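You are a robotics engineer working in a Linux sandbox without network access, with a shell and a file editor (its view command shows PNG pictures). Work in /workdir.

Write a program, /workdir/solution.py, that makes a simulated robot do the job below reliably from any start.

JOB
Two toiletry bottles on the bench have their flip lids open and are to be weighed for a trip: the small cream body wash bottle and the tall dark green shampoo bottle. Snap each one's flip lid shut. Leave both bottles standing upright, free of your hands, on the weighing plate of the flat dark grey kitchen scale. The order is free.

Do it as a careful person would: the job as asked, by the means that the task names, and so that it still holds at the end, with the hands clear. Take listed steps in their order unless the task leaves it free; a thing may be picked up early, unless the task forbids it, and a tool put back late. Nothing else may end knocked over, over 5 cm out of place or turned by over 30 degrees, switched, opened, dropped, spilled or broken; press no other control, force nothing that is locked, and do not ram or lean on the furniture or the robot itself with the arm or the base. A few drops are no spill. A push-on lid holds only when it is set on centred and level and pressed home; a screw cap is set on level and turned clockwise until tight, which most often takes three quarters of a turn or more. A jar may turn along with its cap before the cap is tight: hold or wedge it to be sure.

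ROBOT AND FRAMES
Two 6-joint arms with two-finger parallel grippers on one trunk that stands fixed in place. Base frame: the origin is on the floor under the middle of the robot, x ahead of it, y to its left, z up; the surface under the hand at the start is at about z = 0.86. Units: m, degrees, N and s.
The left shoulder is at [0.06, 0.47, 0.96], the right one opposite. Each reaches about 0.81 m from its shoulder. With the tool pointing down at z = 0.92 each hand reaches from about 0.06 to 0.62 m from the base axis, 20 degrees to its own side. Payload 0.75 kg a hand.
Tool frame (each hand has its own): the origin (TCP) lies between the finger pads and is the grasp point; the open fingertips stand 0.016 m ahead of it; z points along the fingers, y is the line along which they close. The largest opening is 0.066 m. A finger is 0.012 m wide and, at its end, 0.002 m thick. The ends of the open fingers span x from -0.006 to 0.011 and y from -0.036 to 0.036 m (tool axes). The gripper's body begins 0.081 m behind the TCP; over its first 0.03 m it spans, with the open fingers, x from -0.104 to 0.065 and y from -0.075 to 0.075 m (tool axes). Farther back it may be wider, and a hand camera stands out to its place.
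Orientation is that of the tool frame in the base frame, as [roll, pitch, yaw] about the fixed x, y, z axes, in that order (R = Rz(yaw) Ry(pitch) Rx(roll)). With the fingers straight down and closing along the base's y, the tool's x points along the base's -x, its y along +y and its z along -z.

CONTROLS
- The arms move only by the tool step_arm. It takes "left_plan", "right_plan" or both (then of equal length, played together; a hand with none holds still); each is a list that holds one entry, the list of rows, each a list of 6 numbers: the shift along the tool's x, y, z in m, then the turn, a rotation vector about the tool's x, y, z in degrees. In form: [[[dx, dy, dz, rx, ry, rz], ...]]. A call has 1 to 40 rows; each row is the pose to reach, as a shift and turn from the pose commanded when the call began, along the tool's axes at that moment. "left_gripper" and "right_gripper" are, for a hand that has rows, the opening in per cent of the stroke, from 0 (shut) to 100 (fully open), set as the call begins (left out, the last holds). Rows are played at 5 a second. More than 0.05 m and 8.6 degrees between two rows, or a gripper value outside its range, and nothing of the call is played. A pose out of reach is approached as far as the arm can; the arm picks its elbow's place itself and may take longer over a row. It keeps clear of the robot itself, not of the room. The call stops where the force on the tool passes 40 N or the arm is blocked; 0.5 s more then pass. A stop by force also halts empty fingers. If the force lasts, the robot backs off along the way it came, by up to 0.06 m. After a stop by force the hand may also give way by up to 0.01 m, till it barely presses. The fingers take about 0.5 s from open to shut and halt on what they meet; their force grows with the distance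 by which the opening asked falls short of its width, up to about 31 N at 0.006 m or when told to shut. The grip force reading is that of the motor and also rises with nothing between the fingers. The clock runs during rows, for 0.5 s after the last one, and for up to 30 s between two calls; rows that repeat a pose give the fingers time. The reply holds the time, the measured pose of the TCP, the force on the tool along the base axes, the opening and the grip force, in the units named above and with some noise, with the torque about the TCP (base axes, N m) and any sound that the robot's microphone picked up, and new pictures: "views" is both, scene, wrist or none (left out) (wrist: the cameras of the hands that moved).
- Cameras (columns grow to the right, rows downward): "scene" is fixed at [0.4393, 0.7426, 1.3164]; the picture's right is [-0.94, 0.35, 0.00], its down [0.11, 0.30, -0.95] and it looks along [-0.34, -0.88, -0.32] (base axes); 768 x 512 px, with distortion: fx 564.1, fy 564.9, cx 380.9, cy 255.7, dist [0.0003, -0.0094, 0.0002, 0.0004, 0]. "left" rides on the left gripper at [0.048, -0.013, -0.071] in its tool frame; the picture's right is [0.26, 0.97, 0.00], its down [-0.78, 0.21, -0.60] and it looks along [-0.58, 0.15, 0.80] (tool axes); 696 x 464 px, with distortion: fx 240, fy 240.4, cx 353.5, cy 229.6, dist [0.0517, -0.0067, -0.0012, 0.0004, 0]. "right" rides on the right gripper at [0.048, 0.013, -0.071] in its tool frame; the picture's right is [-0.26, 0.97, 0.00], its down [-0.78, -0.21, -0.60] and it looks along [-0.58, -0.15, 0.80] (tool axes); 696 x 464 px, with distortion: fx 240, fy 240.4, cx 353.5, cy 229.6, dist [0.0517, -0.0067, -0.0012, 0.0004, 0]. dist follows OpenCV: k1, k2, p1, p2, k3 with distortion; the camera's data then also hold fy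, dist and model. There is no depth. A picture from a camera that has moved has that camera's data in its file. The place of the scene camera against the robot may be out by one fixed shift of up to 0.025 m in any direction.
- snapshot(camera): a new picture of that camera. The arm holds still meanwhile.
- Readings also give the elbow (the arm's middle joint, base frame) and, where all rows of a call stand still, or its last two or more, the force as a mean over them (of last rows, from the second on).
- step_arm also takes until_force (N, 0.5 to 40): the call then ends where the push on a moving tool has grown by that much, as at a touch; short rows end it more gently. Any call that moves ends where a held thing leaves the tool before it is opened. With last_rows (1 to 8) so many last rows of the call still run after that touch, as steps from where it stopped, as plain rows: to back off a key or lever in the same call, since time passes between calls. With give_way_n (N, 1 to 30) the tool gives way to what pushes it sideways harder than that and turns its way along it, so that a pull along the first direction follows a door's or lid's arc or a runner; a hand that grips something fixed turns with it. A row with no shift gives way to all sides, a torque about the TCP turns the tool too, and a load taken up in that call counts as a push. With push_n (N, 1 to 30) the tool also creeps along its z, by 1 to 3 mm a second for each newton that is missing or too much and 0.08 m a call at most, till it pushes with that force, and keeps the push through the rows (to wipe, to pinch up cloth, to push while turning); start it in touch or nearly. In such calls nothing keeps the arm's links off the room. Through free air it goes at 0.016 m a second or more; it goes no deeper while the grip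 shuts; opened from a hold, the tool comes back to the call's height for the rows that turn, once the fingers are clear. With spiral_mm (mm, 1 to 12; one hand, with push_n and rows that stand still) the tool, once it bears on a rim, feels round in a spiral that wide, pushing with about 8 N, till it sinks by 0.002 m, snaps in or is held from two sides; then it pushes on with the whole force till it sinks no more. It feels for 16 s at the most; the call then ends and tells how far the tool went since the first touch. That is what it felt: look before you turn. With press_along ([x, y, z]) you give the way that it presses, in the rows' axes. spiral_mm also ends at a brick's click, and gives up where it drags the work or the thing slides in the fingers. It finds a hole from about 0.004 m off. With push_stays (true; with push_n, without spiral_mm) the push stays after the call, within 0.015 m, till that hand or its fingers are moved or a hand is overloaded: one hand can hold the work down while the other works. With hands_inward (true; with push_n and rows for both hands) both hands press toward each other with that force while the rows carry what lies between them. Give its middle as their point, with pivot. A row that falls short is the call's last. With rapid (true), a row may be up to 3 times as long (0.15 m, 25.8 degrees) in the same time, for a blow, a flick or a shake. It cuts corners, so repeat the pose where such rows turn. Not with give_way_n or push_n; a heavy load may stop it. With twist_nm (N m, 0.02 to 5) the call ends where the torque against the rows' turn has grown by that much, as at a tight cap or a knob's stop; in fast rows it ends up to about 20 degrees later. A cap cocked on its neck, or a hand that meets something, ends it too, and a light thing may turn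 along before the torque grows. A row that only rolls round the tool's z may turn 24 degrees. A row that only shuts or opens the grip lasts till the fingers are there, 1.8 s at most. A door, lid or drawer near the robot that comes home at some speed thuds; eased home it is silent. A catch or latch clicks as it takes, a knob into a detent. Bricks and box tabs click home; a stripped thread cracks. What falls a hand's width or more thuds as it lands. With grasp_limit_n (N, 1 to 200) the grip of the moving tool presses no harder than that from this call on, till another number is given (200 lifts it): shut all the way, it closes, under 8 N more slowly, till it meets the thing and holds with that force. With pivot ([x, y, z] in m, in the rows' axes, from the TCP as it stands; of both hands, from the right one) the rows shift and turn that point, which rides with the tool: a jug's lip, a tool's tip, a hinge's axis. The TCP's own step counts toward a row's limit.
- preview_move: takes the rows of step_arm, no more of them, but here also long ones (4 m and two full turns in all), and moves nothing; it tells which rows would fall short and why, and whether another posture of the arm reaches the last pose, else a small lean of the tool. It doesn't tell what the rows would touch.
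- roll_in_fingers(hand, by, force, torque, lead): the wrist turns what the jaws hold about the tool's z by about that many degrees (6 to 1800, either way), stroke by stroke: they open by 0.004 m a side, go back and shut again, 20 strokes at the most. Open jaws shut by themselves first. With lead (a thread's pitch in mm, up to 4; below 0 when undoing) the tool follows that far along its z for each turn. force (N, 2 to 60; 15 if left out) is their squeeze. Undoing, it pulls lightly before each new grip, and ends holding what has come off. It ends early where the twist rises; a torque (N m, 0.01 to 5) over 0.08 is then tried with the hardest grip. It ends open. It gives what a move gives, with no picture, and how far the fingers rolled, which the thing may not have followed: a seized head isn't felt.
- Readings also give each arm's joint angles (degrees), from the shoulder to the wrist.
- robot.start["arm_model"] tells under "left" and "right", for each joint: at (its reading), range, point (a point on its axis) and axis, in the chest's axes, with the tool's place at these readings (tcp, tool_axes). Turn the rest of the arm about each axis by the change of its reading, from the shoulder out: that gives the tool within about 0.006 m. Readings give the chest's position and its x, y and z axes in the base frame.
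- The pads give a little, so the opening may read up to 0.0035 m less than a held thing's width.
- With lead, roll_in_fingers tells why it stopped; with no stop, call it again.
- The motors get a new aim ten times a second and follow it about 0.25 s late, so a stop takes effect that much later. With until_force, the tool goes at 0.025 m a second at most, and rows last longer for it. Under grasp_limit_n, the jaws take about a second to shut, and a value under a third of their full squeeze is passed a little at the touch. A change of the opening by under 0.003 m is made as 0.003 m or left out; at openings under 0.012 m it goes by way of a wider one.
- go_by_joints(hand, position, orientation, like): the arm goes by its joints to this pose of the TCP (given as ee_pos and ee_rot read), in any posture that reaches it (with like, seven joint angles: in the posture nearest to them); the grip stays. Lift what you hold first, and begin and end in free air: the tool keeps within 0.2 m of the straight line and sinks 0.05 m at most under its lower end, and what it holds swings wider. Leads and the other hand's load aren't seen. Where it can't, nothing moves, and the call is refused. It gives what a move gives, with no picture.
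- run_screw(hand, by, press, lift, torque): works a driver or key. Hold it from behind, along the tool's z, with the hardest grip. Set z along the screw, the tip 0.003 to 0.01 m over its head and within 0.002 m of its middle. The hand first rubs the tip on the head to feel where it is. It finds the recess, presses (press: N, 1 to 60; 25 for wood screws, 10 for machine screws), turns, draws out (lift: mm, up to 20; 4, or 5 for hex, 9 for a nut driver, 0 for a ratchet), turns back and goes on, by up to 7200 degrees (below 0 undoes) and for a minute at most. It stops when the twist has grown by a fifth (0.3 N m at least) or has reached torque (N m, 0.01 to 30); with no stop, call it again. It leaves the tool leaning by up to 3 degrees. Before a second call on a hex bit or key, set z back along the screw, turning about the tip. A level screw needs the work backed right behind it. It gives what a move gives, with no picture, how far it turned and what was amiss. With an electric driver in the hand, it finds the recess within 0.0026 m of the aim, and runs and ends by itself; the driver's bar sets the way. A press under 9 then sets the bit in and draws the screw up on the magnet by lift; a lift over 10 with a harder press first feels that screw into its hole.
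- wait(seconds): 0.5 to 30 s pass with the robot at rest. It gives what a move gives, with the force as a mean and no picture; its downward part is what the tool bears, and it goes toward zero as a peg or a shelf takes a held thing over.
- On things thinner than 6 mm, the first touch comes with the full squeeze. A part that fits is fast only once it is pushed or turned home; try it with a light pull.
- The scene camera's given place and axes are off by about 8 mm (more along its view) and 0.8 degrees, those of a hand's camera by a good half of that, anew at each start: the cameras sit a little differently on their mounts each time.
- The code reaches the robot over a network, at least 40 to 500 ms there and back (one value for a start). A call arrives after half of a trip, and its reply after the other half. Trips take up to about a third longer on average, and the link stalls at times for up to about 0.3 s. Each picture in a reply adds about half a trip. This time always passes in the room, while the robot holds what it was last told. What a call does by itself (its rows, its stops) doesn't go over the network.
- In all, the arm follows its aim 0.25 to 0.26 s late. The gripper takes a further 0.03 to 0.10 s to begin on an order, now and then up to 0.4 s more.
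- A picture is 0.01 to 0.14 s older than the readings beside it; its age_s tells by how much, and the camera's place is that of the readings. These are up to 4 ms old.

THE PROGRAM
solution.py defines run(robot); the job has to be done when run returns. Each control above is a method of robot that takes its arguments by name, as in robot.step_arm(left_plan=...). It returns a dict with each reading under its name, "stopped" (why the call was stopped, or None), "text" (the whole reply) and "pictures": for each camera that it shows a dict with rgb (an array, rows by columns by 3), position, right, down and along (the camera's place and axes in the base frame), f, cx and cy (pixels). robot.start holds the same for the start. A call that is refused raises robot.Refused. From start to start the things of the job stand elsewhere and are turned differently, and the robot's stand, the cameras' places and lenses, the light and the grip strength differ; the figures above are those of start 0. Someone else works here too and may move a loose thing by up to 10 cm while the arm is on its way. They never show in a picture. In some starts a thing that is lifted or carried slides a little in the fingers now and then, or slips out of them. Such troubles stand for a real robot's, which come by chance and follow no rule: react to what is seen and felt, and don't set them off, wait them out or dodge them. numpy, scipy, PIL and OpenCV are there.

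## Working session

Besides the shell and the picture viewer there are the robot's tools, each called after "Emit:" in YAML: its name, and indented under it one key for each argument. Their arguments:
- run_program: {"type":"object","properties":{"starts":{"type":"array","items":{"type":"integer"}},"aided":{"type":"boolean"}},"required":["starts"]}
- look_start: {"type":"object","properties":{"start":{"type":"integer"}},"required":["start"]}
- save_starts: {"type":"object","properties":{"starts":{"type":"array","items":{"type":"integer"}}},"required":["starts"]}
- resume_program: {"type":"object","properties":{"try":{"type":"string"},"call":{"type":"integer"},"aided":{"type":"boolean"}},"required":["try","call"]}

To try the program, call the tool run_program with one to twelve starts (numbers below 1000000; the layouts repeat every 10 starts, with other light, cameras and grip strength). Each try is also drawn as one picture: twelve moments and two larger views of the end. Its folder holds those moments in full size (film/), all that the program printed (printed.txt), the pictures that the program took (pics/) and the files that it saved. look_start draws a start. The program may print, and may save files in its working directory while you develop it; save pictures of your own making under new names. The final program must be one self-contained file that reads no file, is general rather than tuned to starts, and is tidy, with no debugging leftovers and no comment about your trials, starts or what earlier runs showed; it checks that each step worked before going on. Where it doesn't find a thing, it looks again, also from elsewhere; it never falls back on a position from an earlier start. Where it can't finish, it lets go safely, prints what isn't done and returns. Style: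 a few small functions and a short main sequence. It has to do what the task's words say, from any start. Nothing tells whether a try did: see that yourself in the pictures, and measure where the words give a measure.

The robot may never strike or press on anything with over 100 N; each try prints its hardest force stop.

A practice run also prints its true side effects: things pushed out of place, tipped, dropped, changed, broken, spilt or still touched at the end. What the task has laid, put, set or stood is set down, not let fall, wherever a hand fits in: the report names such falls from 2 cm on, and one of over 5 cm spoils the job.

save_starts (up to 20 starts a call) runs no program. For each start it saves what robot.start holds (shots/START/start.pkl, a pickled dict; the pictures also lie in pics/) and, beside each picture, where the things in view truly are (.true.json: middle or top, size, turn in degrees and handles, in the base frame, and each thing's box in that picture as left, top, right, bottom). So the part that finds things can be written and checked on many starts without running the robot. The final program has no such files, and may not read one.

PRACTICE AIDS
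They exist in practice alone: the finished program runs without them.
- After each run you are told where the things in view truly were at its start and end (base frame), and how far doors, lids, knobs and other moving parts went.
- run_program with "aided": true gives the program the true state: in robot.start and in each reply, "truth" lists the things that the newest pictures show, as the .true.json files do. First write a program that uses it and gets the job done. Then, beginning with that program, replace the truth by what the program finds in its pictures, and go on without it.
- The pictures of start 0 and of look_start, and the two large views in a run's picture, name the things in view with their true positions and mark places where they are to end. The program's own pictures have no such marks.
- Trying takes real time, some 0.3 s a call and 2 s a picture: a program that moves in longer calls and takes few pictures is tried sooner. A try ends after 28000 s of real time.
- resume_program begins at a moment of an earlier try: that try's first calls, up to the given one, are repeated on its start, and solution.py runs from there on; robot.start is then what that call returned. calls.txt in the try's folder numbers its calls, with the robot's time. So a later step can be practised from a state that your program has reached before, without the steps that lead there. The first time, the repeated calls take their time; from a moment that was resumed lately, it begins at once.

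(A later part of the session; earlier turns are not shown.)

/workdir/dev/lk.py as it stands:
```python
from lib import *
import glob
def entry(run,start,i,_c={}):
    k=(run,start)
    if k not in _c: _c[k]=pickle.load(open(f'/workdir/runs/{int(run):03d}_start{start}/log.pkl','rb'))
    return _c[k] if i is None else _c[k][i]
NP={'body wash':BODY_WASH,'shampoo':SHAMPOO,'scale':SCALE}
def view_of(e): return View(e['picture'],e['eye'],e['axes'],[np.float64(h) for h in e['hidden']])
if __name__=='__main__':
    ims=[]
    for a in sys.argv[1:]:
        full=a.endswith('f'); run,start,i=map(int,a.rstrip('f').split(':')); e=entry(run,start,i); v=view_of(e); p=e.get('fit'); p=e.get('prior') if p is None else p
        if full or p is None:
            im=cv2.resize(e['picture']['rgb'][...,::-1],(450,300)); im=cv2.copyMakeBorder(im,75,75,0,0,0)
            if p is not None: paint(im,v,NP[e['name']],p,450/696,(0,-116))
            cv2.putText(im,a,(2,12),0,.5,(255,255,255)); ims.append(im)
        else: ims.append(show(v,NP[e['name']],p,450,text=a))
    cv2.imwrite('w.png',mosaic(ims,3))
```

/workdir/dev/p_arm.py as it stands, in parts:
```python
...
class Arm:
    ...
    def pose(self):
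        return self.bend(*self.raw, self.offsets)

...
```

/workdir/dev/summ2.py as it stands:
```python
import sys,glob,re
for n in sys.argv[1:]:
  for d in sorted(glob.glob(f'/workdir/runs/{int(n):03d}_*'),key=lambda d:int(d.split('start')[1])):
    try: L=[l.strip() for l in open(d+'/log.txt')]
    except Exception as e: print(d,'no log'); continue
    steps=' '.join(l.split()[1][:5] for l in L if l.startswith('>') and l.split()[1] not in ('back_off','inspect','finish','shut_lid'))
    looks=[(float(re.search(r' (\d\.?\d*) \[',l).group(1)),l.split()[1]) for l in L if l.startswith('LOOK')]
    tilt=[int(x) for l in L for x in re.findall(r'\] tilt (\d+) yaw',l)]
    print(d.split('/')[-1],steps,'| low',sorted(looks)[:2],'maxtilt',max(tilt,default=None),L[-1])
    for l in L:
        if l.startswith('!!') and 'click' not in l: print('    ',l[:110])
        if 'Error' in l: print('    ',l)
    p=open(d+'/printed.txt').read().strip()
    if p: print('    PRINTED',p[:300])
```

Emit:
run_program:
  starts: [42,45,46,48,47,44]
  aided: true

```text
start 42: the program crashed; ended at 126 s after 61 calls; force stops 0; side effects: none; picture: runs/011_start42/film.png
truly, at the start (base frame, m): body wash bottle flip lid middle [0.403, 0.31, 1.002], turned to 110.0 degrees (shut 0.0, open 150.0); body wash bottle middle [0.379, 0.313, 0.923], turned -97.0 degrees; kitchen scale pan top [0.4, 0.072, 0.878], turned 180.0 degrees; shampoo bottle flip lid middle [0.354, -0.094, 1.072], turned to 110.0 degrees (shut 0.0, open 150.0); shampoo bottle middle [0.338, -0.076, 0.958], turned -138.0 degrees; kitchen scale tare button middle [0.345, 0.176, 0.879], slid to -0.0 (shut 0.0, open 0.002); kitchen scale middle [0.4, 0.09, 0.869], turned 180.0 degrees; clothespin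 jaw middle [0.525, -0.368, 0.869], turned to -0.0 degrees (shut 0.0, open 14.0); clothespin middle [0.533, -0.371, 0.869], turned -89.0 degrees; clothespin jaw middle [0.553, -0.372, 0.869], turned to -0.0 degrees (shut 0.0, open 14.0); clothespin middle [0.561, -0.375, 0.869], turned -88.0 degrees; clothespin jaw middle [0.525, -0.277, 0.869], turned to -0.0 degrees (shut 0.0, open 14.0); clothespin jaw middle [0.581, -0.367, 0.869], turned to -0.0 degrees (shut 0.0, open 14.0); clothespin middle [0.533, -0.28, 0.869], turned -86.0 degrees; clothespin middle [0.589, -0.37, 0.869], turned -87.0 degrees; peg tray middle [0.58, -0.325, 0.872], turned -90.0 degrees
truly, at the end (base frame, m): body wash bottle flip lid middle [0.378, 0.313, 0.991], turned to -0.0 degrees (shut 0.0, open 150.0); body wash bottle middle [0.379, 0.313, 0.923], turned -98.0 degrees; kitchen scale pan top [0.4, 0.072, 0.878], turned 180.0 degrees; shampoo bottle flip lid middle [0.354, -0.094, 1.072], turned to 110.0 degrees (shut 0.0, open 150.0); shampoo bottle middle [0.338, -0.076, 0.958], turned -138.0 degrees; kitchen scale tare button middle [0.345, 0.176, 0.879], slid to -0.0 (shut 0.0, open 0.002); kitchen scale middle [0.4, 0.09, 0.869], turned 180.0 degrees; yellow washcloth middle [0.593, 0.463, 0.863], its own corners [[0.498, 0.55, 0.863], [0.505, 0.373, 0.863], [0.682, 0.379, 0.864], [0.676, 0.555, 0.863]], 100% lying open; tea towel middle [0.628, 0.191, 0.861], its own corners [[0.511, 0.33, 0.861], [0.503, 0.075, 0.861], [0.728, 0.061, 0.861], [0.736, 0.315, 0.867]], 100% lying open; rechargeable battery middle [0.56, 0.627, 0.889], turned -90.0 degrees; laundry pod middle [0.548, -0.022, 0.873], turned -92.0 degrees; rechargeable battery middle [0.6, 0.627, 0.889], turned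 -90.0 degrees; rechargeable battery middle [0.56, 0.66, 0.889], turned -90.0 degrees; laundry pod middle [0.594, -0.022, 0.873], turned -97.0 degrees; battery tray middle [0.58, 0.66, 0.869], turned -90.0 degrees; rechargeable battery middle [0.6, 0.66, 0.889], turned -90.0 degrees
truly, parts that move: body wash bottle flip lid turns from 0 (shut) to 150 (open) degrees: 110 at the start, -0 to 110 on the way, -0 at the end; shampoo bottle flip lid turns from 0 (shut) to 150 (open) degrees: 110 at the start, 110 to 110 on the way, 110 at the end; kitchen scale tare button slides from 0 (shut) to 2 (open) mm: -0 at the start, -0 to -0 on the way, -0 at the end; clothespin jaw turns from 0 (shut) to 14 (open) degrees: -0 at the start, -0 to -0 on the way, -0 at the end; clothespin jaw turns from 0 (shut) to 14 (open) degrees: -0 at the start, -0 to -0 on the way, -0 at the end; clothespin jaw turns from 0 (shut) to 14 (open) degrees: -0 at the start, -0 to -0 on the way, -0 at the end; clothespin jaw turns from 0 (shut) to 14 (open) degrees: -0 at the start, -0 to -0 on the way, -0 at the end; clothespin jaw turns from 0 (shut) to 14 (open) degrees: -0 at the start, -0 to -0 on the way, -0 at the end
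e "solution.py", line 873, in run
    try: _run(robot)
         ~~~~^^^^^^^
  File "solution.py", line 813, in run
    job.finish(bottle)
    ~~~~~~~~~~^^^^^^^^
  File "solution.py", line 834, in g
    try: r=f(self,*a,**k)
           ~^^^^^^^^^^^^^
  File "solution.py", line 793, in finish
    self.weigh(arm, bottle)
    ~~~~~~~~~~^^^^^^^^^^^^^
  File "solution.py", line 834, in g
    try: r=f(self,*a,**k)
           ~^^^^^^^^^^^^^
  File "solution.py", line 773, in weigh
    if self.close_in(arm, bottle, grasp_point, axes, (0.022, 0)):
       ~~~~~~~~~~~~~^^^^^^^^^^^^^^^^^^^^^^^^^^^^^^^^^^^^^^^^^^^^
  File "solution.py", line 632, in close_in
    if not (arm.settle(aim(bottle, axes) - gap * axes[:, 2], axes) and self.look(arm, bottle)):
                                                                       ~~~~~~~~~^^^^^^^^^^^^^
  File "solution.py", line 834, in g
    try: r=f(self,*a,**k)
           ~^^^^^^^^^^^^^
  File "solution.py", line 560, in look
    fit = thing.find(arm.view(hidden))
  File "solution.py", line 834, in g
    try: r=f(self,*a,**k)
           ~^^^^^^^^^^^^^
  File "solution.py", line 329, in find
    fits += self.search(view, self.top, 0.17)
            ~~~~~~~~~~~^^^^^^^^^^^^^^^^^^^^^^
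  File "solution.py", line 834, in g
    try: r=f(self,*a,**k)
           ~^^^^^^^^^^^^^
  File "solution.py", line 303, in search
    fits += [self.refine(view, self.refine(stage, pose).pose) for pose in guesses[:20]]
                               ~~~~~~~~~~~^^^^^^^^^^^^^
  File "solution.py", line 285, in refine
    return view.refine(self.parts, pose, prior, np.array([0.05, 0.05, 0.02, 0.06, 0.06, 0.3, 0.3]))
           ~~~~~~~~~~~^^^^^^^^^^^^^^^^^^^^^^^^^^^^^^^^^^^^^^^^^^^^^^^^^^^^^^^^^^^^^^^^^^^^^^^^^^^^^
  File "solution.py", line 214, in refine
    line, offsets = self.trace(parts, pose), np.arange(-2 * reach - 1, 2 * reach + 1.1, 0.5)
                    ~~~~~~~~~~^^^^^^^^^^^^^
  File "solution.py", line 191, in trace
    lengths=lengths, weights=lengths * sample(self.free, pixels[:, None])[:, 0])
                                       ~~~~~~^^^^^^^^^^^^^^^^^^^^^^^^^^^^
  File "solution.py", line 142, in sample
    return cv2.remap(image, np.float32(pixels.real), np.float32(pixels.imag), cv2.INTER_LINEAR)
           ~~~~~~~~~^^^^^^^^^^^^^^^^^^^^^^^^^^^^^^^^^^^^^^^^^^^^^^^^^^^^^^^^^^^^^^^^^^^^^^^^^^^
cv2.error: OpenCV(4.12.0) /io/opencv/modules/imgproc/src/imgwarp.cpp:1703: error: (-215:Assertion failed) !_map1.empty() in function 'remap'

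start 45: the program ran to its end; ended at 217 s after 128 calls; force stops 0; side effects: none; picture: runs/011_start45/film.png
truly, at the start (base frame, m): body wash bottle flip lid middle [0.471, 0.261, 1.002], turned to 110.0 degrees (shut 0.0, open 150.0); body wash bottle middle [0.447, 0.256, 0.923], turned -79.0 degrees; kitchen scale pan top [0.4, 0.072, 0.878], turned 180.0 degrees; shampoo bottle flip lid middle [0.299, -0.214, 1.072], turned to 110.0 degrees (shut 0.0, open 150.0); shampoo bottle middle [0.321, -0.204, 0.958], turned 115.0 degrees; kitchen scale tare button middle [0.345, 0.176, 0.879], slid to -0.0 (shut 0.0, open 0.002); kitchen scale middle [0.4, 0.09, 0.869], turned 180.0 degrees; clothespin jaw middle [0.525, -0.368, 0.869], turned to -0.0 degrees (shut 0.0, open 14.0); clothespin middle [0.533, -0.371, 0.869], turned -89.0 degrees; clothespin jaw middle [0.553, -0.372, 0.869], turned to -0.0 degrees (shut 0.0, open 14.0); clothespin middle [0.561, -0.375, 0.869], turned -88.0 degrees; clothespin jaw middle [0.525, -0.277, 0.869], turned to -0.0 degrees (shut 0.0, open 14.0); clothespin jaw middle [0.581, -0.367, 0.869], turned to -0.0 degrees (shut 0.0, open 14.0); clothespin middle [0.533, -0.28, 0.869], turned -86.0 degrees; clothespin middle [0.589, -0.37, 0.869], turned -87.0 degrees; peg tray middle [0.58, -0.325, 0.872], turned -90.0 degrees
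truly, at the end (base frame, m): body wash bottle flip lid middle [0.433, 0.095, 1.009], turned to -0.0 degrees (shut 0.0, open 150.0); body wash bottle middle [0.433, 0.095, 0.941], turned -111.0 degrees; kitchen scale pan top [0.4, 0.072, 0.878], turned 180.0 degrees; shampoo bottle flip lid middle [0.323, -0.204, 1.061], turned to -0.0 degrees (shut 0.0, open 150.0); shampoo bottle middle [0.322, -0.204, 0.958], turned 116.0 degrees; clothespin jaw middle [0.525, -0.277, 0.869], turned to -0.0 degrees (shut 0.0, open 14.0); clothespin middle [0.533, -0.28, 0.869], turned -86.0 degrees; clothespin jaw middle [0.553, -0.272, 0.869], turned to -0.0 degrees (shut 0.0, open 14.0); clothespin jaw middle [0.525, -0.368, 0.869], turned to -0.0 degrees (shut 0.0, open 14.0); clothespin middle [0.561, -0.275, 0.869], turned -87.0 degrees; clothespin middle [0.533, -0.371, 0.869], turned -89.0 degrees; laundry pod middle [0.548, -0.128, 0.873], turned -93.0 degrees; clothespin jaw middle [0.553, -0.372, 0.869], turned to -0.0 degrees (shut 0.0, open 14.0); clothespin jaw middle [0.581, -0.276, 0.869], turned to -0.0 degrees (shut 0.0, open 14.0); clothespin middle [0.561, -0.375, 0.869], turned -88.0 degrees; clothespin middle [0.589, -0.28, 0.869], turned -90.0 degrees
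truly, parts that move: body wash bottle flip lid turns from 0 (shut) to 150 (open) degrees: 110 at the start, -0 to 110 on the way, -0 at the end; shampoo bottle flip lid turns from 0 (shut) to 150 (open) degrees: 110 at the start, -0 to 110 on the way, -0 at the end; kitchen scale tare button slides from 0 (shut) to 2 (open) mm: -0 at the start, -0 to -0 on the way, -0 at the end; clothespin jaw turns from 0 (shut) to 14 (open) degrees: -0 at the start, -0 to -0 on the way, -0 at the end; clothespin jaw turns from 0 (shut) to 14 (open) degrees: -0 at the start, -0 to -0 on the way, -0 at the end; clothespin jaw turns from 0 (shut) to 14 (open) degrees: -0 at the start, -0 to -0 on the way, -0 at the end; clothespin jaw turns from 0 (shut) to 14 (open) degrees: -0 at the start, -0 to -0 on the way, -0 at the end; clothespin jaw turns from 0 (shut) to 14 (open) degrees: -0 at the start, -0 to -0 on the way, -0 at the end
Not done: the shampoo could not be approached

start 46: the program ran to its end; ended at 388 s after 206 calls; force stops 0; side effects: none; picture: runs/011_start46/film.png
truly, at the start (base frame, m): body wash bottle flip lid middle [0.524, 0.271, 1.002], turned to 110.0 degrees (shut 0.0, open 150.0); body wash bottle middle [0.527, 0.295, 0.923], turned 173.0 degrees; kitchen scale pan top [0.55, 0.022, 0.878], turned 180.0 degrees; shampoo bottle flip lid middle [0.608, -0.28, 1.072], turned to 110.0 degrees (shut 0.0, open 150.0); shampoo bottle middle [0.595, -0.3, 0.958], turned -33.0 degrees
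truly, at the end (base frame, m): body wash bottle flip lid middle [0.522, 0.05, 1.009], turned to -0.0 degrees (shut 0.0, open 150.0); body wash bottle middle [0.522, 0.05, 0.941], turned -154.0 degrees; kitchen scale pan top [0.55, 0.022, 0.878], turned 180.0 degrees; shampoo bottle flip lid middle [0.575, -0.011, 1.079], turned to -0.0 degrees (shut 0.0, open 150.0); shampoo bottle middle [0.575, -0.01, 0.976], turned -35.0 degrees
truly, parts that move: body wash bottle flip lid turns from 0 (shut) to 150 (open) degrees: 110 at the start, -0 to 110 on the way, -0 at the end; shampoo bottle flip lid turns from 0 (shut) to 150 (open) degrees: 110 at the start, -0 to 110 on the way, -0 at the end; kitchen scale tare button slides from 0 (shut) to 2 (open) mm: -0 at the start, -0 to -0 on the way, -0 at the end; middle bench drawer slides from 0 (shut) to 360 (open) mm: 0 at the start, 0 to 0 on the way, 0 at the end; clothespin jaw turns from 0 (shut) to 14 (open) degrees: -0 at the start, -0 to -0 on the way, -0 at the end; clothespin jaw turns from 0 (shut) to 14 (open) degrees: -0 at the start, -0 to -0 on the way, -0 at the end; clothespin jaw turns from 0 (shut) to 14 (open) degrees: -0 at the start, -0 to -0 on the way, -0 at the end; clothespin jaw turns from 0 (shut) to 14 (open) degrees: -0 at the start, -0 to -0 on the way, -0 at the end

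start 48: the program ran to its end; ended at 322 s after 145 calls; force stops 0; side effects: none; picture: runs/011_start48/film.png
truly, at the start (base frame, m): body wash bottle flip lid middle [0.459, 0.1, 1.002], turned to 110.0 degrees (shut 0.0, open 150.0); body wash bottle middle [0.469, 0.122, 0.923], turned 154.0 degrees; kitchen scale pan top [0.5, -0.128, 0.878], turned 180.0 degrees; shampoo bottle flip lid middle [0.464, -0.315, 1.072], turned to 110.0 degrees (shut 0.0, open 150.0); shampoo bottle middle [0.467, -0.291, 0.958], turned 174.0 degrees; kitchen scale tare button middle [0.445, -0.024, 0.879], slid to -0.0 (shut 0.0, open 0.002); kitchen scale middle [0.5, -0.11, 0.869], turned 180.0 degrees
truly, at the end (base frame, m): body wash bottle flip lid middle [0.47, -0.101, 1.009], turned to -0.0 degrees (shut 0.0, open 150.0); body wash bottle middle [0.47, -0.102, 0.941], turned -167.0 degrees; kitchen scale pan top [0.5, -0.128, 0.878], turned 180.0 degrees; shampoo bottle flip lid middle [0.532, -0.152, 1.079], turned to -0.0 degrees (shut 0.0, open 150.0); shampoo bottle middle [0.531, -0.153, 0.976], turned 159.0 degrees
truly, parts that move: body wash bottle flip lid turns from 0 (shut) to 150 (open) degrees: 110 at the start, -0 to 110 on the way, -0 at the end; shampoo bottle flip lid turns from 0 (shut) to 150 (open) degrees: 110 at the start, -0 to 110 on the way, -0 at the end; kitchen scale tare button slides from 0 (shut) to 2 (open) mm: -0 at the start, -0 to -0 on the way, -0 at the end; middle bench drawer slides from 0 (shut) to 360 (open) mm: 0 at the start, 0 to 0 on the way, 0 at the end; clothespin jaw turns from 0 (shut) to 14 (open) degrees: -0 at the start, -0 to -0 on the way, -0 at the end; clothespin jaw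 turns from 0 (shut) to 14 (open) degrees: -0 at the start, -0 to -0 on the way, -0 at the end; clothespin jaw turns from 0 (shut) to 14 (open) degrees: -0 at the start, -0 to -0 on the way, -0 at the end; clothespin jaw turns from 0 (shut) to 14 (open) degrees: -0 at the start, -0 to -0 on the way, -0 at the end

start 47: the program ran to its end; ended at 302 s after 153 calls; force stops 0; side effects: none; picture: runs/011_start47/film.png
truly, at the start (base frame, m): body wash bottle flip lid middle [0.454, 0.334, 1.002], turned to 110.0 degrees (shut 0.0, open 150.0); body wash bottle middle [0.443, 0.312, 0.923], turned -26.0 degrees; kitchen scale pan top [0.45, 0.072, 0.878], turned 180.0 degrees; shampoo bottle flip lid middle [0.474, -0.036, 1.072], turned to 110.0 degrees (shut 0.0, open 150.0); shampoo bottle middle [0.473, -0.06, 0.958], turned -2.0 degrees; kitchen scale tare button middle [0.395, 0.176, 0.879], slid to -0.0 (shut 0.0, open 0.002); kitchen scale middle [0.45, 0.09, 0.869], turned 180.0 degrees; clothespin jaw middle [0.575, -0.368, 0.869], turned to -0.0 degrees (shut 0.0, open 14.0); clothespin middle [0.583, -0.371, 0.869], turned -89.0 degrees; clothespin jaw middle [0.603, -0.372, 0.869], turned to -0.0 degrees (shut 0.0, open 14.0); clothespin middle [0.611, -0.375, 0.869], turned -88.0 degrees; clothespin jaw middle [0.575, -0.277, 0.869], turned to -0.0 degrees (shut 0.0, open 14.0); clothespin middle [0.583, -0.28, 0.869], turned -86.0 degrees
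truly, at the end (base frame, m): body wash bottle flip lid middle [0.485, 0.096, 1.009], turned to -0.0 degrees (shut 0.0, open 150.0); body wash bottle middle [0.485, 0.097, 0.941], turned 15.0 degrees; kitchen scale pan top [0.45, 0.072, 0.878], turned 180.0 degrees; shampoo bottle flip lid middle [0.411, 0.047, 1.079], turned to -0.0 degrees (shut 0.0, open 150.0); shampoo bottle middle [0.411, 0.047, 0.976], turned -11.0 degrees; kitchen scale tare button middle [0.395, 0.176, 0.879], slid to -0.0 (shut 0.0, open 0.002)
truly, parts that move: body wash bottle flip lid turns from 0 (shut) to 150 (open) degrees: 110 at the start, 0 to 110 on the way, -0 at the end; shampoo bottle flip lid turns from 0 (shut) to 150 (open) degrees: 110 at the start, 0 to 110 on the way, -0 at the end; kitchen scale tare button slides from 0 (shut) to 2 (open) mm: -0 at the start, -0 to -0 on the way, -0 at the end; clothespin jaw turns from 0 (shut) to 14 (open) degrees: -0 at the start, -0 to -0 on the way, -0 at the end; clothespin jaw turns from 0 (shut) to 14 (open) degrees: -0 at the start, -0 to -0 on the way, -0 at the end; clothespin jaw turns from 0 (shut) to 14 (open) degrees: -0 at the start, -0 to -0 on the way, -0 at the end; middle bench drawer slides from 0 (shut) to 360 (open) mm: 0 at the start, 0 to 0 on the way, 0 at the end; clothespin jaw turns from 0 (shut) to 14 (open) degrees: -0 at the start, -0 to -0 on the way, -0 at the end

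start 44: the program ran to its end; ended at 277 s after 144 calls; force stops 0; side effects: none; picture: runs/011_start44/film.png
truly, at the start (base frame, m): body wash bottle flip lid middle [0.322, 0.362, 1.002], turned to 110.0 degrees (shut 0.0, open 150.0); body wash bottle middle [0.315, 0.339, 0.923], turned -17.0 degrees; kitchen scale pan top [0.35, 0.022, 0.878], turned 180.0 degrees; shampoo bottle flip lid middle [0.355, -0.142, 1.072], turned to 110.0 degrees (shut 0.0, open 150.0); shampoo bottle middle [0.359, -0.166, 0.958], turned 10.0 degrees; kitchen scale tare button middle [0.295, 0.126, 0.879], slid to -0.0 (shut 0.0, open 0.002); clothespin jaw middle [0.475, -0.418, 0.869], turned to -0.0 degrees (shut 0.0, open 14.0); clothespin middle [0.483, -0.421, 0.869], turned -89.0 degrees; clothespin jaw middle [0.503, -0.422, 0.869], turned to -0.0 degrees (shut 0.0, open 14.0); clothespin middle [0.511, -0.425, 0.869], turned -88.0 degrees; kitchen scale middle [0.35, 0.04, 0.869], turned 180.0 degrees; clothespin middle [0.483, -0.33, 0.869], turned -86.0 degrees; clothespin jaw middle [0.531, -0.417, 0.869], turned to -0.0 degrees (shut 0.0, open 14.0); clothespin middle [0.539, -0.42, 0.869], turned -87.0 degrees; clothespin jaw middle [0.503, -0.322, 0.869], turned to -0.0 degrees (shut 0.0, open 14.0); peg tray middle [0.53, -0.375, 0.872], turned -90.0 degrees
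truly, at the end (base frame, m): body wash bottle flip lid middle [0.326, 0.048, 1.009], turned to -0.0 degrees (shut 0.0, open 150.0); body wash bottle middle [0.326, 0.049, 0.941], turned -2.0 degrees; kitchen scale pan top [0.35, 0.022, 0.878], turned -180.0 degrees; shampoo bottle flip lid middle [0.378, -0.013, 1.079], turned to -0.0 degrees (shut 0.0, open 150.0); shampoo bottle middle [0.378, -0.012, 0.976], turned -12.0 degrees; kitchen scale tare button middle [0.295, 0.126, 0.879], slid to -0.0 (shut 0.0, open 0.002)
truly, parts that move: body wash bottle flip lid turns from 0 (shut) to 150 (open) degrees: 110 at the start, -0 to 110 on the way, -0 at the end; shampoo bottle flip lid turns from 0 (shut) to 150 (open) degrees: 110 at the start, -0 to 110 on the way, -0 at the end; kitchen scale tare button slides from 0 (shut) to 2 (open) mm: -0 at the start, -0 to -0 on the way, -0 at the end; clothespin jaw turns from 0 (shut) to 14 (open) degrees: -0 at the start, -0 to -0 on the way, -0 at the end; clothespin jaw turns from 0 (shut) to 14 (open) degrees: -0 at the start, -0 to -0 on the way, -0 at the end; clothespin jaw turns from 0 (shut) to 14 (open) degrees: -0 at the start, -0 to -0 on the way, -0 at the end; clothespin jaw turns from 0 (shut) to 14 (open) degrees: -0 at the start, -0 to -0 on the way, -0 at the end; clothespin jaw turns from 0 (shut) to 14 (open) degrees: -0 at the start, -0 to -0 on the way, -0 at the end
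```

```bash
cd /workdir; cat > dev/lg.sh <<'E'
#!/bin/bash
# lg.sh RUN START [from-pattern] [n] [grep]
f=/workdir/runs/$(printf %03d $1)_start$2/log.txt
sed 's/, /,/g; s/  */ /g; s/ off \[.*//; s/np.float64//; s/the commanded pose.*//' $f | awk -v p="${3:-.}" '$0~p{f=1} f' | grep -E "${5:-.}" | head -${4:-40} | cut -c1-175
E
chmod +x dev/lg.sh; python dev/summ2.py 11; dev/lg.sh 11 45 "weigh shampoo" 26 "LOOK|axes|>|WATCH"; echo; dev/lg.sh 11 46 "transfer body" 40 "LOOK|HAND|>|WATCH|!!"; echo;  dev/lg.sh 11 47 "weigh shampoo" 40 "LOOK.*scale|HAND|>|WATCH|!!"; dev/lg.sh 11 42 "weigh body" 40 "LOOK"
```

```text
011_start42 disco disco disco appro raise weigh appro | low [(0.32, '22'), (0.32, '24')] maxtilt 1 END real 119 cpu 33
    PRINTED Traceback (most recent call last):
  File "<frozen runpy>", line 203, in _run_module_as_main
  File "<frozen runpy>", line 88, in _run_code
  File "solution.py", line 873, in run
    try: 
011_start44 disco disco disco appro raise weigh appro trans appro raise weigh appro trans reche | low [(0.39, '17'), (0.39, '39')] maxtilt 3 END real 219 cpu 40
011_start45 disco disco disco appro raise weigh appro trans appro raise weigh appro | low [(0.38, '26'), (0.38, '5')] maxtilt 3 END real 184 cpu 43
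    PRINTED Not done: the shampoo could not be approached
011_start46 disco disco disco appro raise weigh appro trans appro raise weigh appro trans weigh appro weigh appro trans reche | low [(0.16, '42'), (0.16, '51')] maxtilt 2 END real 283 cpu 55
     !! right 254.3 stopped in row 7 (right hand): the held thing left the tool; the commanded pose is now the meas
011_start47 disco disco disco appro raise weigh appro trans appro raise weigh appro trans reche | low [(0.36, '57'), (0.38, '56')] maxtilt 2 END real 232 cpu 47
011_start48 disco disco disco appro raise weigh appro trans appro raise weigh appro trans reche | low [(0.16, '39'), (0.37, '55')] maxtilt 3 END real 225 cpu 40
 > weigh shampoo
 > inspect scale
 LOOK 40 r scale 0.52 [0.4116,0.0818,0.8767] tilt [-0.3,-0.0] yaw 89 lid 110.0 | T [0.4,0.09] yaw 90
 LOOK 41 r scale 0.51 [0.4093,0.0836,0.8762] tilt [-0.3,-0.2] yaw 89 lid 110.0 | T [0.4,0.09] yaw 90
 WATCH 42 [0.4081,0.0861,0.8762] tilt [0.2,0.1] yaw 89 lid 110.0 | T [0.4,0.09] yaw 90
 > approach shampoo
 axes swing,pitch,roll [0.0,45.0,0.0] lean 0.0 hinge rel 162 strain 0.0
 LOOK 43 r shampoo 0.46 [0.3281,-0.21,1.0568] tilt [-0.2,0.3] yaw 221 lid 2.3 | T [0.322,-0.204] [0.86,1.057] tilt 0 yaw 206 lid -0.0
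 axes swing,pitch,roll [0.0,45.0,0.0] lean 0.0 hinge rel 176 strain 0.0
 LOOK 44 r shampoo 0.43 [0.3281,-0.2099,1.0569] tilt [-0.4,0.5] yaw 203 lid 2.6 | T [0.322,-0.204] [0.86,1.057] tilt 0 yaw 206 lid -0.0
 axes swing,pitch,roll [0.0,45.0,0.0] lean 0.0 hinge rel 159 strain 0.0
 LOOK 45 r shampoo 0.48 [0.3287,-0.2093,1.0566] tilt [-0.4,0.5] yaw 220 lid 2.8 | T [0.322,-0.204] [0.86,1.057] tilt 0 yaw 206 lid -0.0
 axes swing,pitch,roll [-0.0,45.0,0.0] lean 0.0 hinge rel 176 strain 0.0
 LOOK 46 r shampoo 0.47 [0.3284,-0.2098,1.057] tilt [0.0,0.2] yaw 227 lid 2.0 | T [0.322,-0.204] [0.86,1.057] tilt 0 yaw 206 lid -0.0
 LOOK 47 r shampoo 0.39 [0.3278,-0.2098,1.0571] tilt [0.4,-0.8] yaw 220 lid 1.0 | T [0.322,-0.204] [0.86,1.057] tilt 0 yaw 206 lid -0.0
 LOOK 48 r shampoo 0.44 [0.3277,-0.2101,1.0574] tilt [-0.0,0.3] yaw 202 lid 2.0 | T [0.322,-0.204] [0.86,1.057] tilt 0 yaw 206 lid -0.0
 axes swing,pitch,roll [0.0,45.0,0.0] lean 0.0 hinge rel 158 strain 0.0
 LOOK 49 r shampoo 0.47 [0.3278,-0.2103,1.0572] tilt [0.0,0.1] yaw 219 lid 1.6 | T [0.322,-0.204] [0.86,1.057] tilt 0 yaw 206 lid -0.0

 > transfer body wash
 HAND 30 [0.5308,0.297,1.0219] tilt [-0.5,0.1] yaw 261 lid 0.4 rel [1.3,-6.5,-1.3] | T [0.528,0.291] [0.895,1.023] tilt 0 yaw 260 lid -0.0
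 WATCH 31 [0.5446,0.0283,0.8686] tilt [-1.3,0.8] yaw 90 lid 110.0 | T [0.55,0.04] yaw 90
 HAND 32 [0.5301,0.0563,1.0232] tilt [0.1,-0.3] yaw 298 lid 0.7 rel [5.0,-4.6,-1.5] | T [0.524,0.051] [0.894,1.023] tilt 1 yaw 297 lid -0.0
 WATCH 33 [0.5285,0.0206,0.881] tilt [-2.7,-7.4] yaw 84 lid 110.0 | T [0.55,0.04] yaw 90
 > back_off body wash
 LOOK 34 l body wash 0.45 [0.5262,0.0559,1.006] tilt [-0.3,-0.9] yaw 295 lid 0.3 | T [0.522,0.05] [0.878,1.005] tilt 0 yaw 296 lid -0.0
> finish shampoo
 > shut_lid shampoo
 > approach shampoo
 LOOK 35 r shampoo 0.45 [0.5919,-0.2988,1.058] tilt [-0.5,-0.1] yaw 57 lid 110.5 | T [0.595,-0.3] [0.86,1.057] tilt 0 yaw 57 lid 110.0
 LOOK 36 r shampoo 0.45 [0.5938,-0.2972,1.0581] tilt [-0.3,0.1] yaw 55 lid 110.2 | T [0.595,-0.3] [0.86,1.057] tilt 0 yaw 57 lid 110.0
 LOOK 37 r shampoo 0.45 [0.5943,-0.2967,1.0577] tilt [-0.2,0.2] yaw 55 lid 110.4 | T [0.595,-0.3] [0.86,1.057] tilt 0 yaw 57 lid 110.0
 > raise_lid shampoo
 LOOK 38 r shampoo 0.44 [0.5954,-0.296,1.0575] tilt [-0.3,0.2] yaw 55 lid 109.8 | T [0.595,-0.3] [0.86,1.057] tilt 0 yaw 57 lid 110.0
 LOOK 39 r shampoo 0.47 [0.5959,-0.2954,1.0575] tilt [-0.1,0.3] yaw 56 lid 109.9 | T [0.595,-0.3] [0.86,1.057] tilt 0 yaw 57 lid 110.0
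 !! right 208.6 None ['heard: click'] [-16.5,-7.5,-9.0]
 > back_off shampoo
 LOOK 40 r shampoo 0.44 [0.5962,-0.2927,1.0573] tilt [0.1,-0.1] yaw 57 lid 0.9 | T [0.596,-0.296] [0.86,1.057] tilt 0 yaw 56 lid 0.0
 > weigh shampoo
 > inspect scale
 LOOK 41 r scale 0.5 [0.5524,0.0416,0.8774] tilt [0.2,0.6] yaw 89 lid 110.0 | T [0.55,0.04] yaw 90
 LOOK 42 r scale 0.16 [0.5467,0.048,0.8765] tilt [-0.3,0.2] yaw 90 lid 110.0 | T [0.55,0.04] yaw 90
 WATCH 43 [0.5588,0.0455,0.8746] tilt [0.5,-0.9] yaw 91 lid 110.0 | T [0.55,0.04] yaw 90
 > approach shampoo
 LOOK 44 r shampoo 0.42 [0.5946,-0.2885,1.0576] tilt [1.6,-1.5] yaw 61 lid 1.1 | T [0.596,-0.296] [0.86,1.057] tilt 0 yaw 56 lid 0.0
 LOOK 45 r shampoo 0.42 [0.5942,-0.2889,1.0572] tilt [0.9,-1.2] yaw 64 lid 0.4 | T [0.596,-0.296] [0.86,1.057] tilt 0 yaw 56 lid 0.0
 LOOK 46 r shampoo 0.42 [0.594,-0.2889,1.0569] tilt [0.9,-1.5] yaw 64 lid 0.3 | T [0.596,-0.296] [0.86,1.057] tilt 0 yaw 56 lid 0.0
 LOOK 47 r shampoo 0.37 [0.5976,-0.2872,1.0563] tilt [-0.4,1.6] yaw 61 lid 0.7 | T [0.596,-0.296] [0.86,1.057] tilt 0 yaw 56 lid 0.0
 LOOK 48 r shampoo 0.36 [0.5964,-0.2884,1.0571] tilt [0.4,-0.0] yaw 59 lid 1.3 | T [0.596,-0.296] [0.86,1.057] tilt 0 yaw 56 lid 0.0
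 > transfer shampoo
 !! right 254.3 stopped in row 7 (right hand): the held thing left the tool; 
 > back_off shampoo
 LOOK 49 r shampoo 0.46 [0.5883,-0.294,1.0574] tilt [0.6,-0.2] yaw 62 lid 0.7 | T [0.59,-0.3] [0.86,1.057] tilt 0 yaw 57 lid -0.0
 > weigh shampoo
 > inspect scale
 LOOK 50 r scale 0.5 [0.5523,0.042,0.8777] tilt [0.1,0.4] yaw 90 lid 110.0 | T [0.55,0.04] yaw 90
 LOOK 51 r scale 0.16 [0.5478,0.0446,0.876] tilt [-0.4,0.0] yaw 90 lid 110.0 | T [0.55,0.04] yaw 90
 WATCH 52 [0.5591,0.0452,0.8744] tilt [0.4,-0.9] yaw 91 lid 110.0 | T [0.55,0.04] yaw 90
 > approach shampoo

 > weigh shampoo
 > inspect scale
 LOOK 39 r scale 0.5 [0.4507,0.0788,0.8751] tilt [0.2,-0.0] yaw 87 lid 110.0 | T [0.45,0.09] yaw 90
 LOOK 40 r scale 0.48 [0.4396,0.094,0.8712] tilt [0.0,0.7] yaw 90 lid 110.0 | T [0.45,0.09] yaw 90
 WATCH 41 [0.4417,0.0851,0.879] tilt [0.7,0.2] yaw 90 lid 110.0 | T [0.45,0.09] yaw 90
 > approach shampoo
 > transfer shampoo
 HAND 47 [0.4653,-0.0547,1.0935] tilt [0.2,-0.1] yaw 88 lid 0.6 rel [2.5,4.5,-2.2] | T [0.47,-0.058] [0.896,1.095] tilt 1 yaw 87 lid -0.0
 WATCH 48 [0.442,0.0848,0.8786] tilt [0.3,0.2] yaw 90 lid 110.0 | T [0.45,0.09] yaw 90
 HAND 49 [0.412,0.0496,1.0879] tilt [-1.3,-0.1] yaw 81 lid 0.3 rel [2.6,4.2,-2.2] | T [0.415,0.045] [0.89,1.089] tilt 2 yaw 79 lid -0.0
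 HAND 50 [0.4129,0.0478,1.0893] tilt [-0.7,0.3] yaw 80 lid 0.5 rel [2.8,4.4,-2.3] | T [0.415,0.045] [0.891,1.09] tilt 1 yaw 79 lid -0.0
 HAND 51 [0.4113,0.0484,1.0922] tilt [-0.0,0.2] yaw 81 lid 0.4 rel [2.7,4.3,-2.2] | T [0.414,0.047] [0.894,1.092] tilt 1 yaw 79 lid -0.0
 WATCH 52 [0.4422,0.0847,0.8786] tilt [-0.0,0.1] yaw 90 lid 110.0 | T [0.45,0.09] yaw 90
 > back_off shampoo
> recheck body wash
 > inspect scale
 LOOK 54 l scale 0.51 [0.4432,0.0843,0.8763] tilt [-0.1,0.3] yaw 89 lid 110.0 | T [0.45,0.09] yaw 90
 LOOK 55 l scale 0.51 [0.4443,0.0841,0.8779] tilt [-0.2,-0.3] yaw 89 lid 110.0 | T [0.45,0.09] yaw 90
 > inspect body wash
 > finish body wash
 LOOK 18 l scale 0.54 [0.3814,0.0759,0.8769] tilt [0.2,0.4] yaw 88 lid 110.0 | T [0.4,0.09] yaw 90
 LOOK 19 l scale 0.53 [0.3838,0.0767,0.8766] tilt [0.1,0.3] yaw 88 lid 110.0 | T [0.4,0.09] yaw 90
 LOOK 21 l body wash 0.39 [0.3688,0.3018,0.9852] tilt [-0.3,-1.2] yaw 350 lid 1.1 | T [0.379,0.313] [0.86,0.987] tilt 0 yaw 352 lid -0.0
 LOOK 22 l body wash 0.32 [0.3683,0.3032,0.9865] tilt [-0.5,-1.0] yaw 350 lid 0.0 | T [0.379,0.313] [0.86,0.987] tilt 0 yaw 352 lid -0.0
 LOOK 23 l body wash 0.34 [0.3687,0.3027,0.9864] tilt [-0.4,-0.9] yaw 350 lid 0.0 | T [0.379,0.313] [0.86,0.987] tilt 0 yaw 352 lid -0.0
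 LOOK 24 l body wash 0.32 [0.3694,0.3028,0.9863] tilt [-0.4,-0.5] yaw 352 lid 0.1 | T [0.379,0.313] [0.86,0.987] tilt 0 yaw 352 lid -0.0
```

```bash
cd /workdir/dev; python lk.py 11:47:39 11:47:40 11:46:33 11:46:42 11:46:47 11:45:46;  grep -E "LOOK.* r " ../runs/011_start47/log.txt | sed 's/, /,/g; s/  */ /g' | cut -c1-190
```

```text
 LOOK 8 r shampoo 0.48 [0.4764,-0.0743,1.0565] tilt [0.4,-0.0] yaw 86 lid 110.4 | T [0.473,-0.06] [0.86,1.057] tilt 0 yaw 88 lid 110.0 off [-0.0,-0.1,0.7,-2.5,1.9,-1.8]
 LOOK 9 r shampoo 0.46 [0.4631,-0.0764,1.0512] tilt [2.2,-0.7] yaw 81 lid 120.8 | T [0.473,-0.06] [0.86,1.057] tilt 0 yaw 88 lid 110.0 off [0.5,-0.4,0.2,-2.8,3.4,-1.1]
 LOOK 33 r shampoo 0.47 [0.4702,-0.0699,1.0582] tilt [0.1,-0.5] yaw 83 lid 110.0 | T [0.473,-0.06] [0.86,1.057] tilt 0 yaw 88 lid 110.0 off [0.5,0.5,-0.7,-2.1,3.2,-1.6]
 LOOK 34 r shampoo 0.48 [0.4702,-0.0671,1.0577] tilt [0.2,-0.2] yaw 84 lid 110.5 | T [0.473,-0.06] [0.86,1.057] tilt 0 yaw 88 lid 110.0 off [0.4,0.6,-0.7,-1.8,3.1,-2.0]
 LOOK 35 r shampoo 0.46 [0.4698,-0.0669,1.0574] tilt [0.2,-0.3] yaw 84 lid 110.4 | T [0.473,-0.06] [0.86,1.057] tilt 0 yaw 88 lid 110.0 off [0.5,0.6,-0.8,-1.7,3.2,-2.2]
 LOOK 36 r shampoo 0.51 [0.4697,-0.0657,1.0574] tilt [0.1,-0.0] yaw 84 lid 110.1 | T [0.473,-0.06] [0.86,1.057] tilt 0 yaw 88 lid 110.0 off [0.5,0.6,-0.8,-1.7,3.2,-2.2]
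 LOOK 37 r shampoo 0.49 [0.4699,-0.0645,1.0571] tilt [-0.0,0.2] yaw 85 lid 109.8 | T [0.473,-0.06] [0.86,1.057] tilt 0 yaw 88 lid 110.0 off [0.4,0.6,-0.8,-1.7,3.1,-2.3]
 LOOK 38 r shampoo 0.42 [0.4686,-0.0652,1.0577] tilt [0.3,-0.5] yaw 86 lid 1.1 | T [0.472,-0.058] [0.86,1.057] tilt 0 yaw 87 lid 0.0 off [0.5,0.6,-0.8,-1.6,3.2,-2.4]
 LOOK 39 r scale 0.5 [0.4507,0.0788,0.8751] tilt [0.2,-0.0] yaw 87 lid 110.0 | T [0.45,0.09] yaw 90 off [0.5,0.8,-1.1,-1.6,3.3,-2.5]
 LOOK 40 r scale 0.48 [0.4396,0.094,0.8712] tilt [0.0,0.7] yaw 90 lid 110.0 | T [0.45,0.09] yaw 90 off [0.4,1.1,-1.5,-0.5,2.6,-4.9]
 LOOK 42 r shampoo 0.39 [0.466,-0.0562,1.0579] tilt [0.5,0.5] yaw 93 lid 1.5 | T [0.472,-0.058] [0.86,1.057] tilt 0 yaw 87 lid 0.0 off [0.2,1.1,-1.5,-0.5,2.4,-5.4]
 LOOK 43 r shampoo 0.43 [0.4667,-0.055,1.0571] tilt [0.5,-0.0] yaw 91 lid 1.3 | T [0.472,-0.058] [0.86,1.057] tilt 0 yaw 87 lid 0.0 off [0.1,1.0,-1.4,-0.5,2.4,-5.3]
 LOOK 44 r shampoo 0.42 [0.4667,-0.0555,1.0574] tilt [0.3,0.1] yaw 91 lid 1.1 | T [0.472,-0.058] [0.86,1.057] tilt 0 yaw 87 lid 0.0 off [0.1,1.0,-1.4,-0.5,2.4,-5.3]
 LOOK 45 r shampoo 0.45 [0.4668,-0.0556,1.0572] tilt [0.3,0.2] yaw 92 lid 0.2 | T [0.472,-0.058] [0.86,1.057] tilt 0 yaw 87 lid 0.0 off [0.1,1.0,-1.4,-0.5,2.4,-5.4]
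 LOOK 46 r shampoo 0.46 [0.4674,-0.0552,1.0569] tilt [0.7,-0.1] yaw 89 lid 0.0 | T [0.472,-0.058] [0.86,1.057] tilt 0 yaw 87 lid 0.0 off [0.1,1.1,-1.5,-0.6,2.4,-5.3]
 LOOK 53 r shampoo 0.5 [0.4079,0.0484,1.0761] tilt [0.3,-0.3] yaw 82 lid 1.2 | T [0.411,0.047] [0.878,1.075] tilt 0 yaw 79 lid -0.0 off [0.1,1.1,-1.5,-0.6,2.5,-5.3]
```

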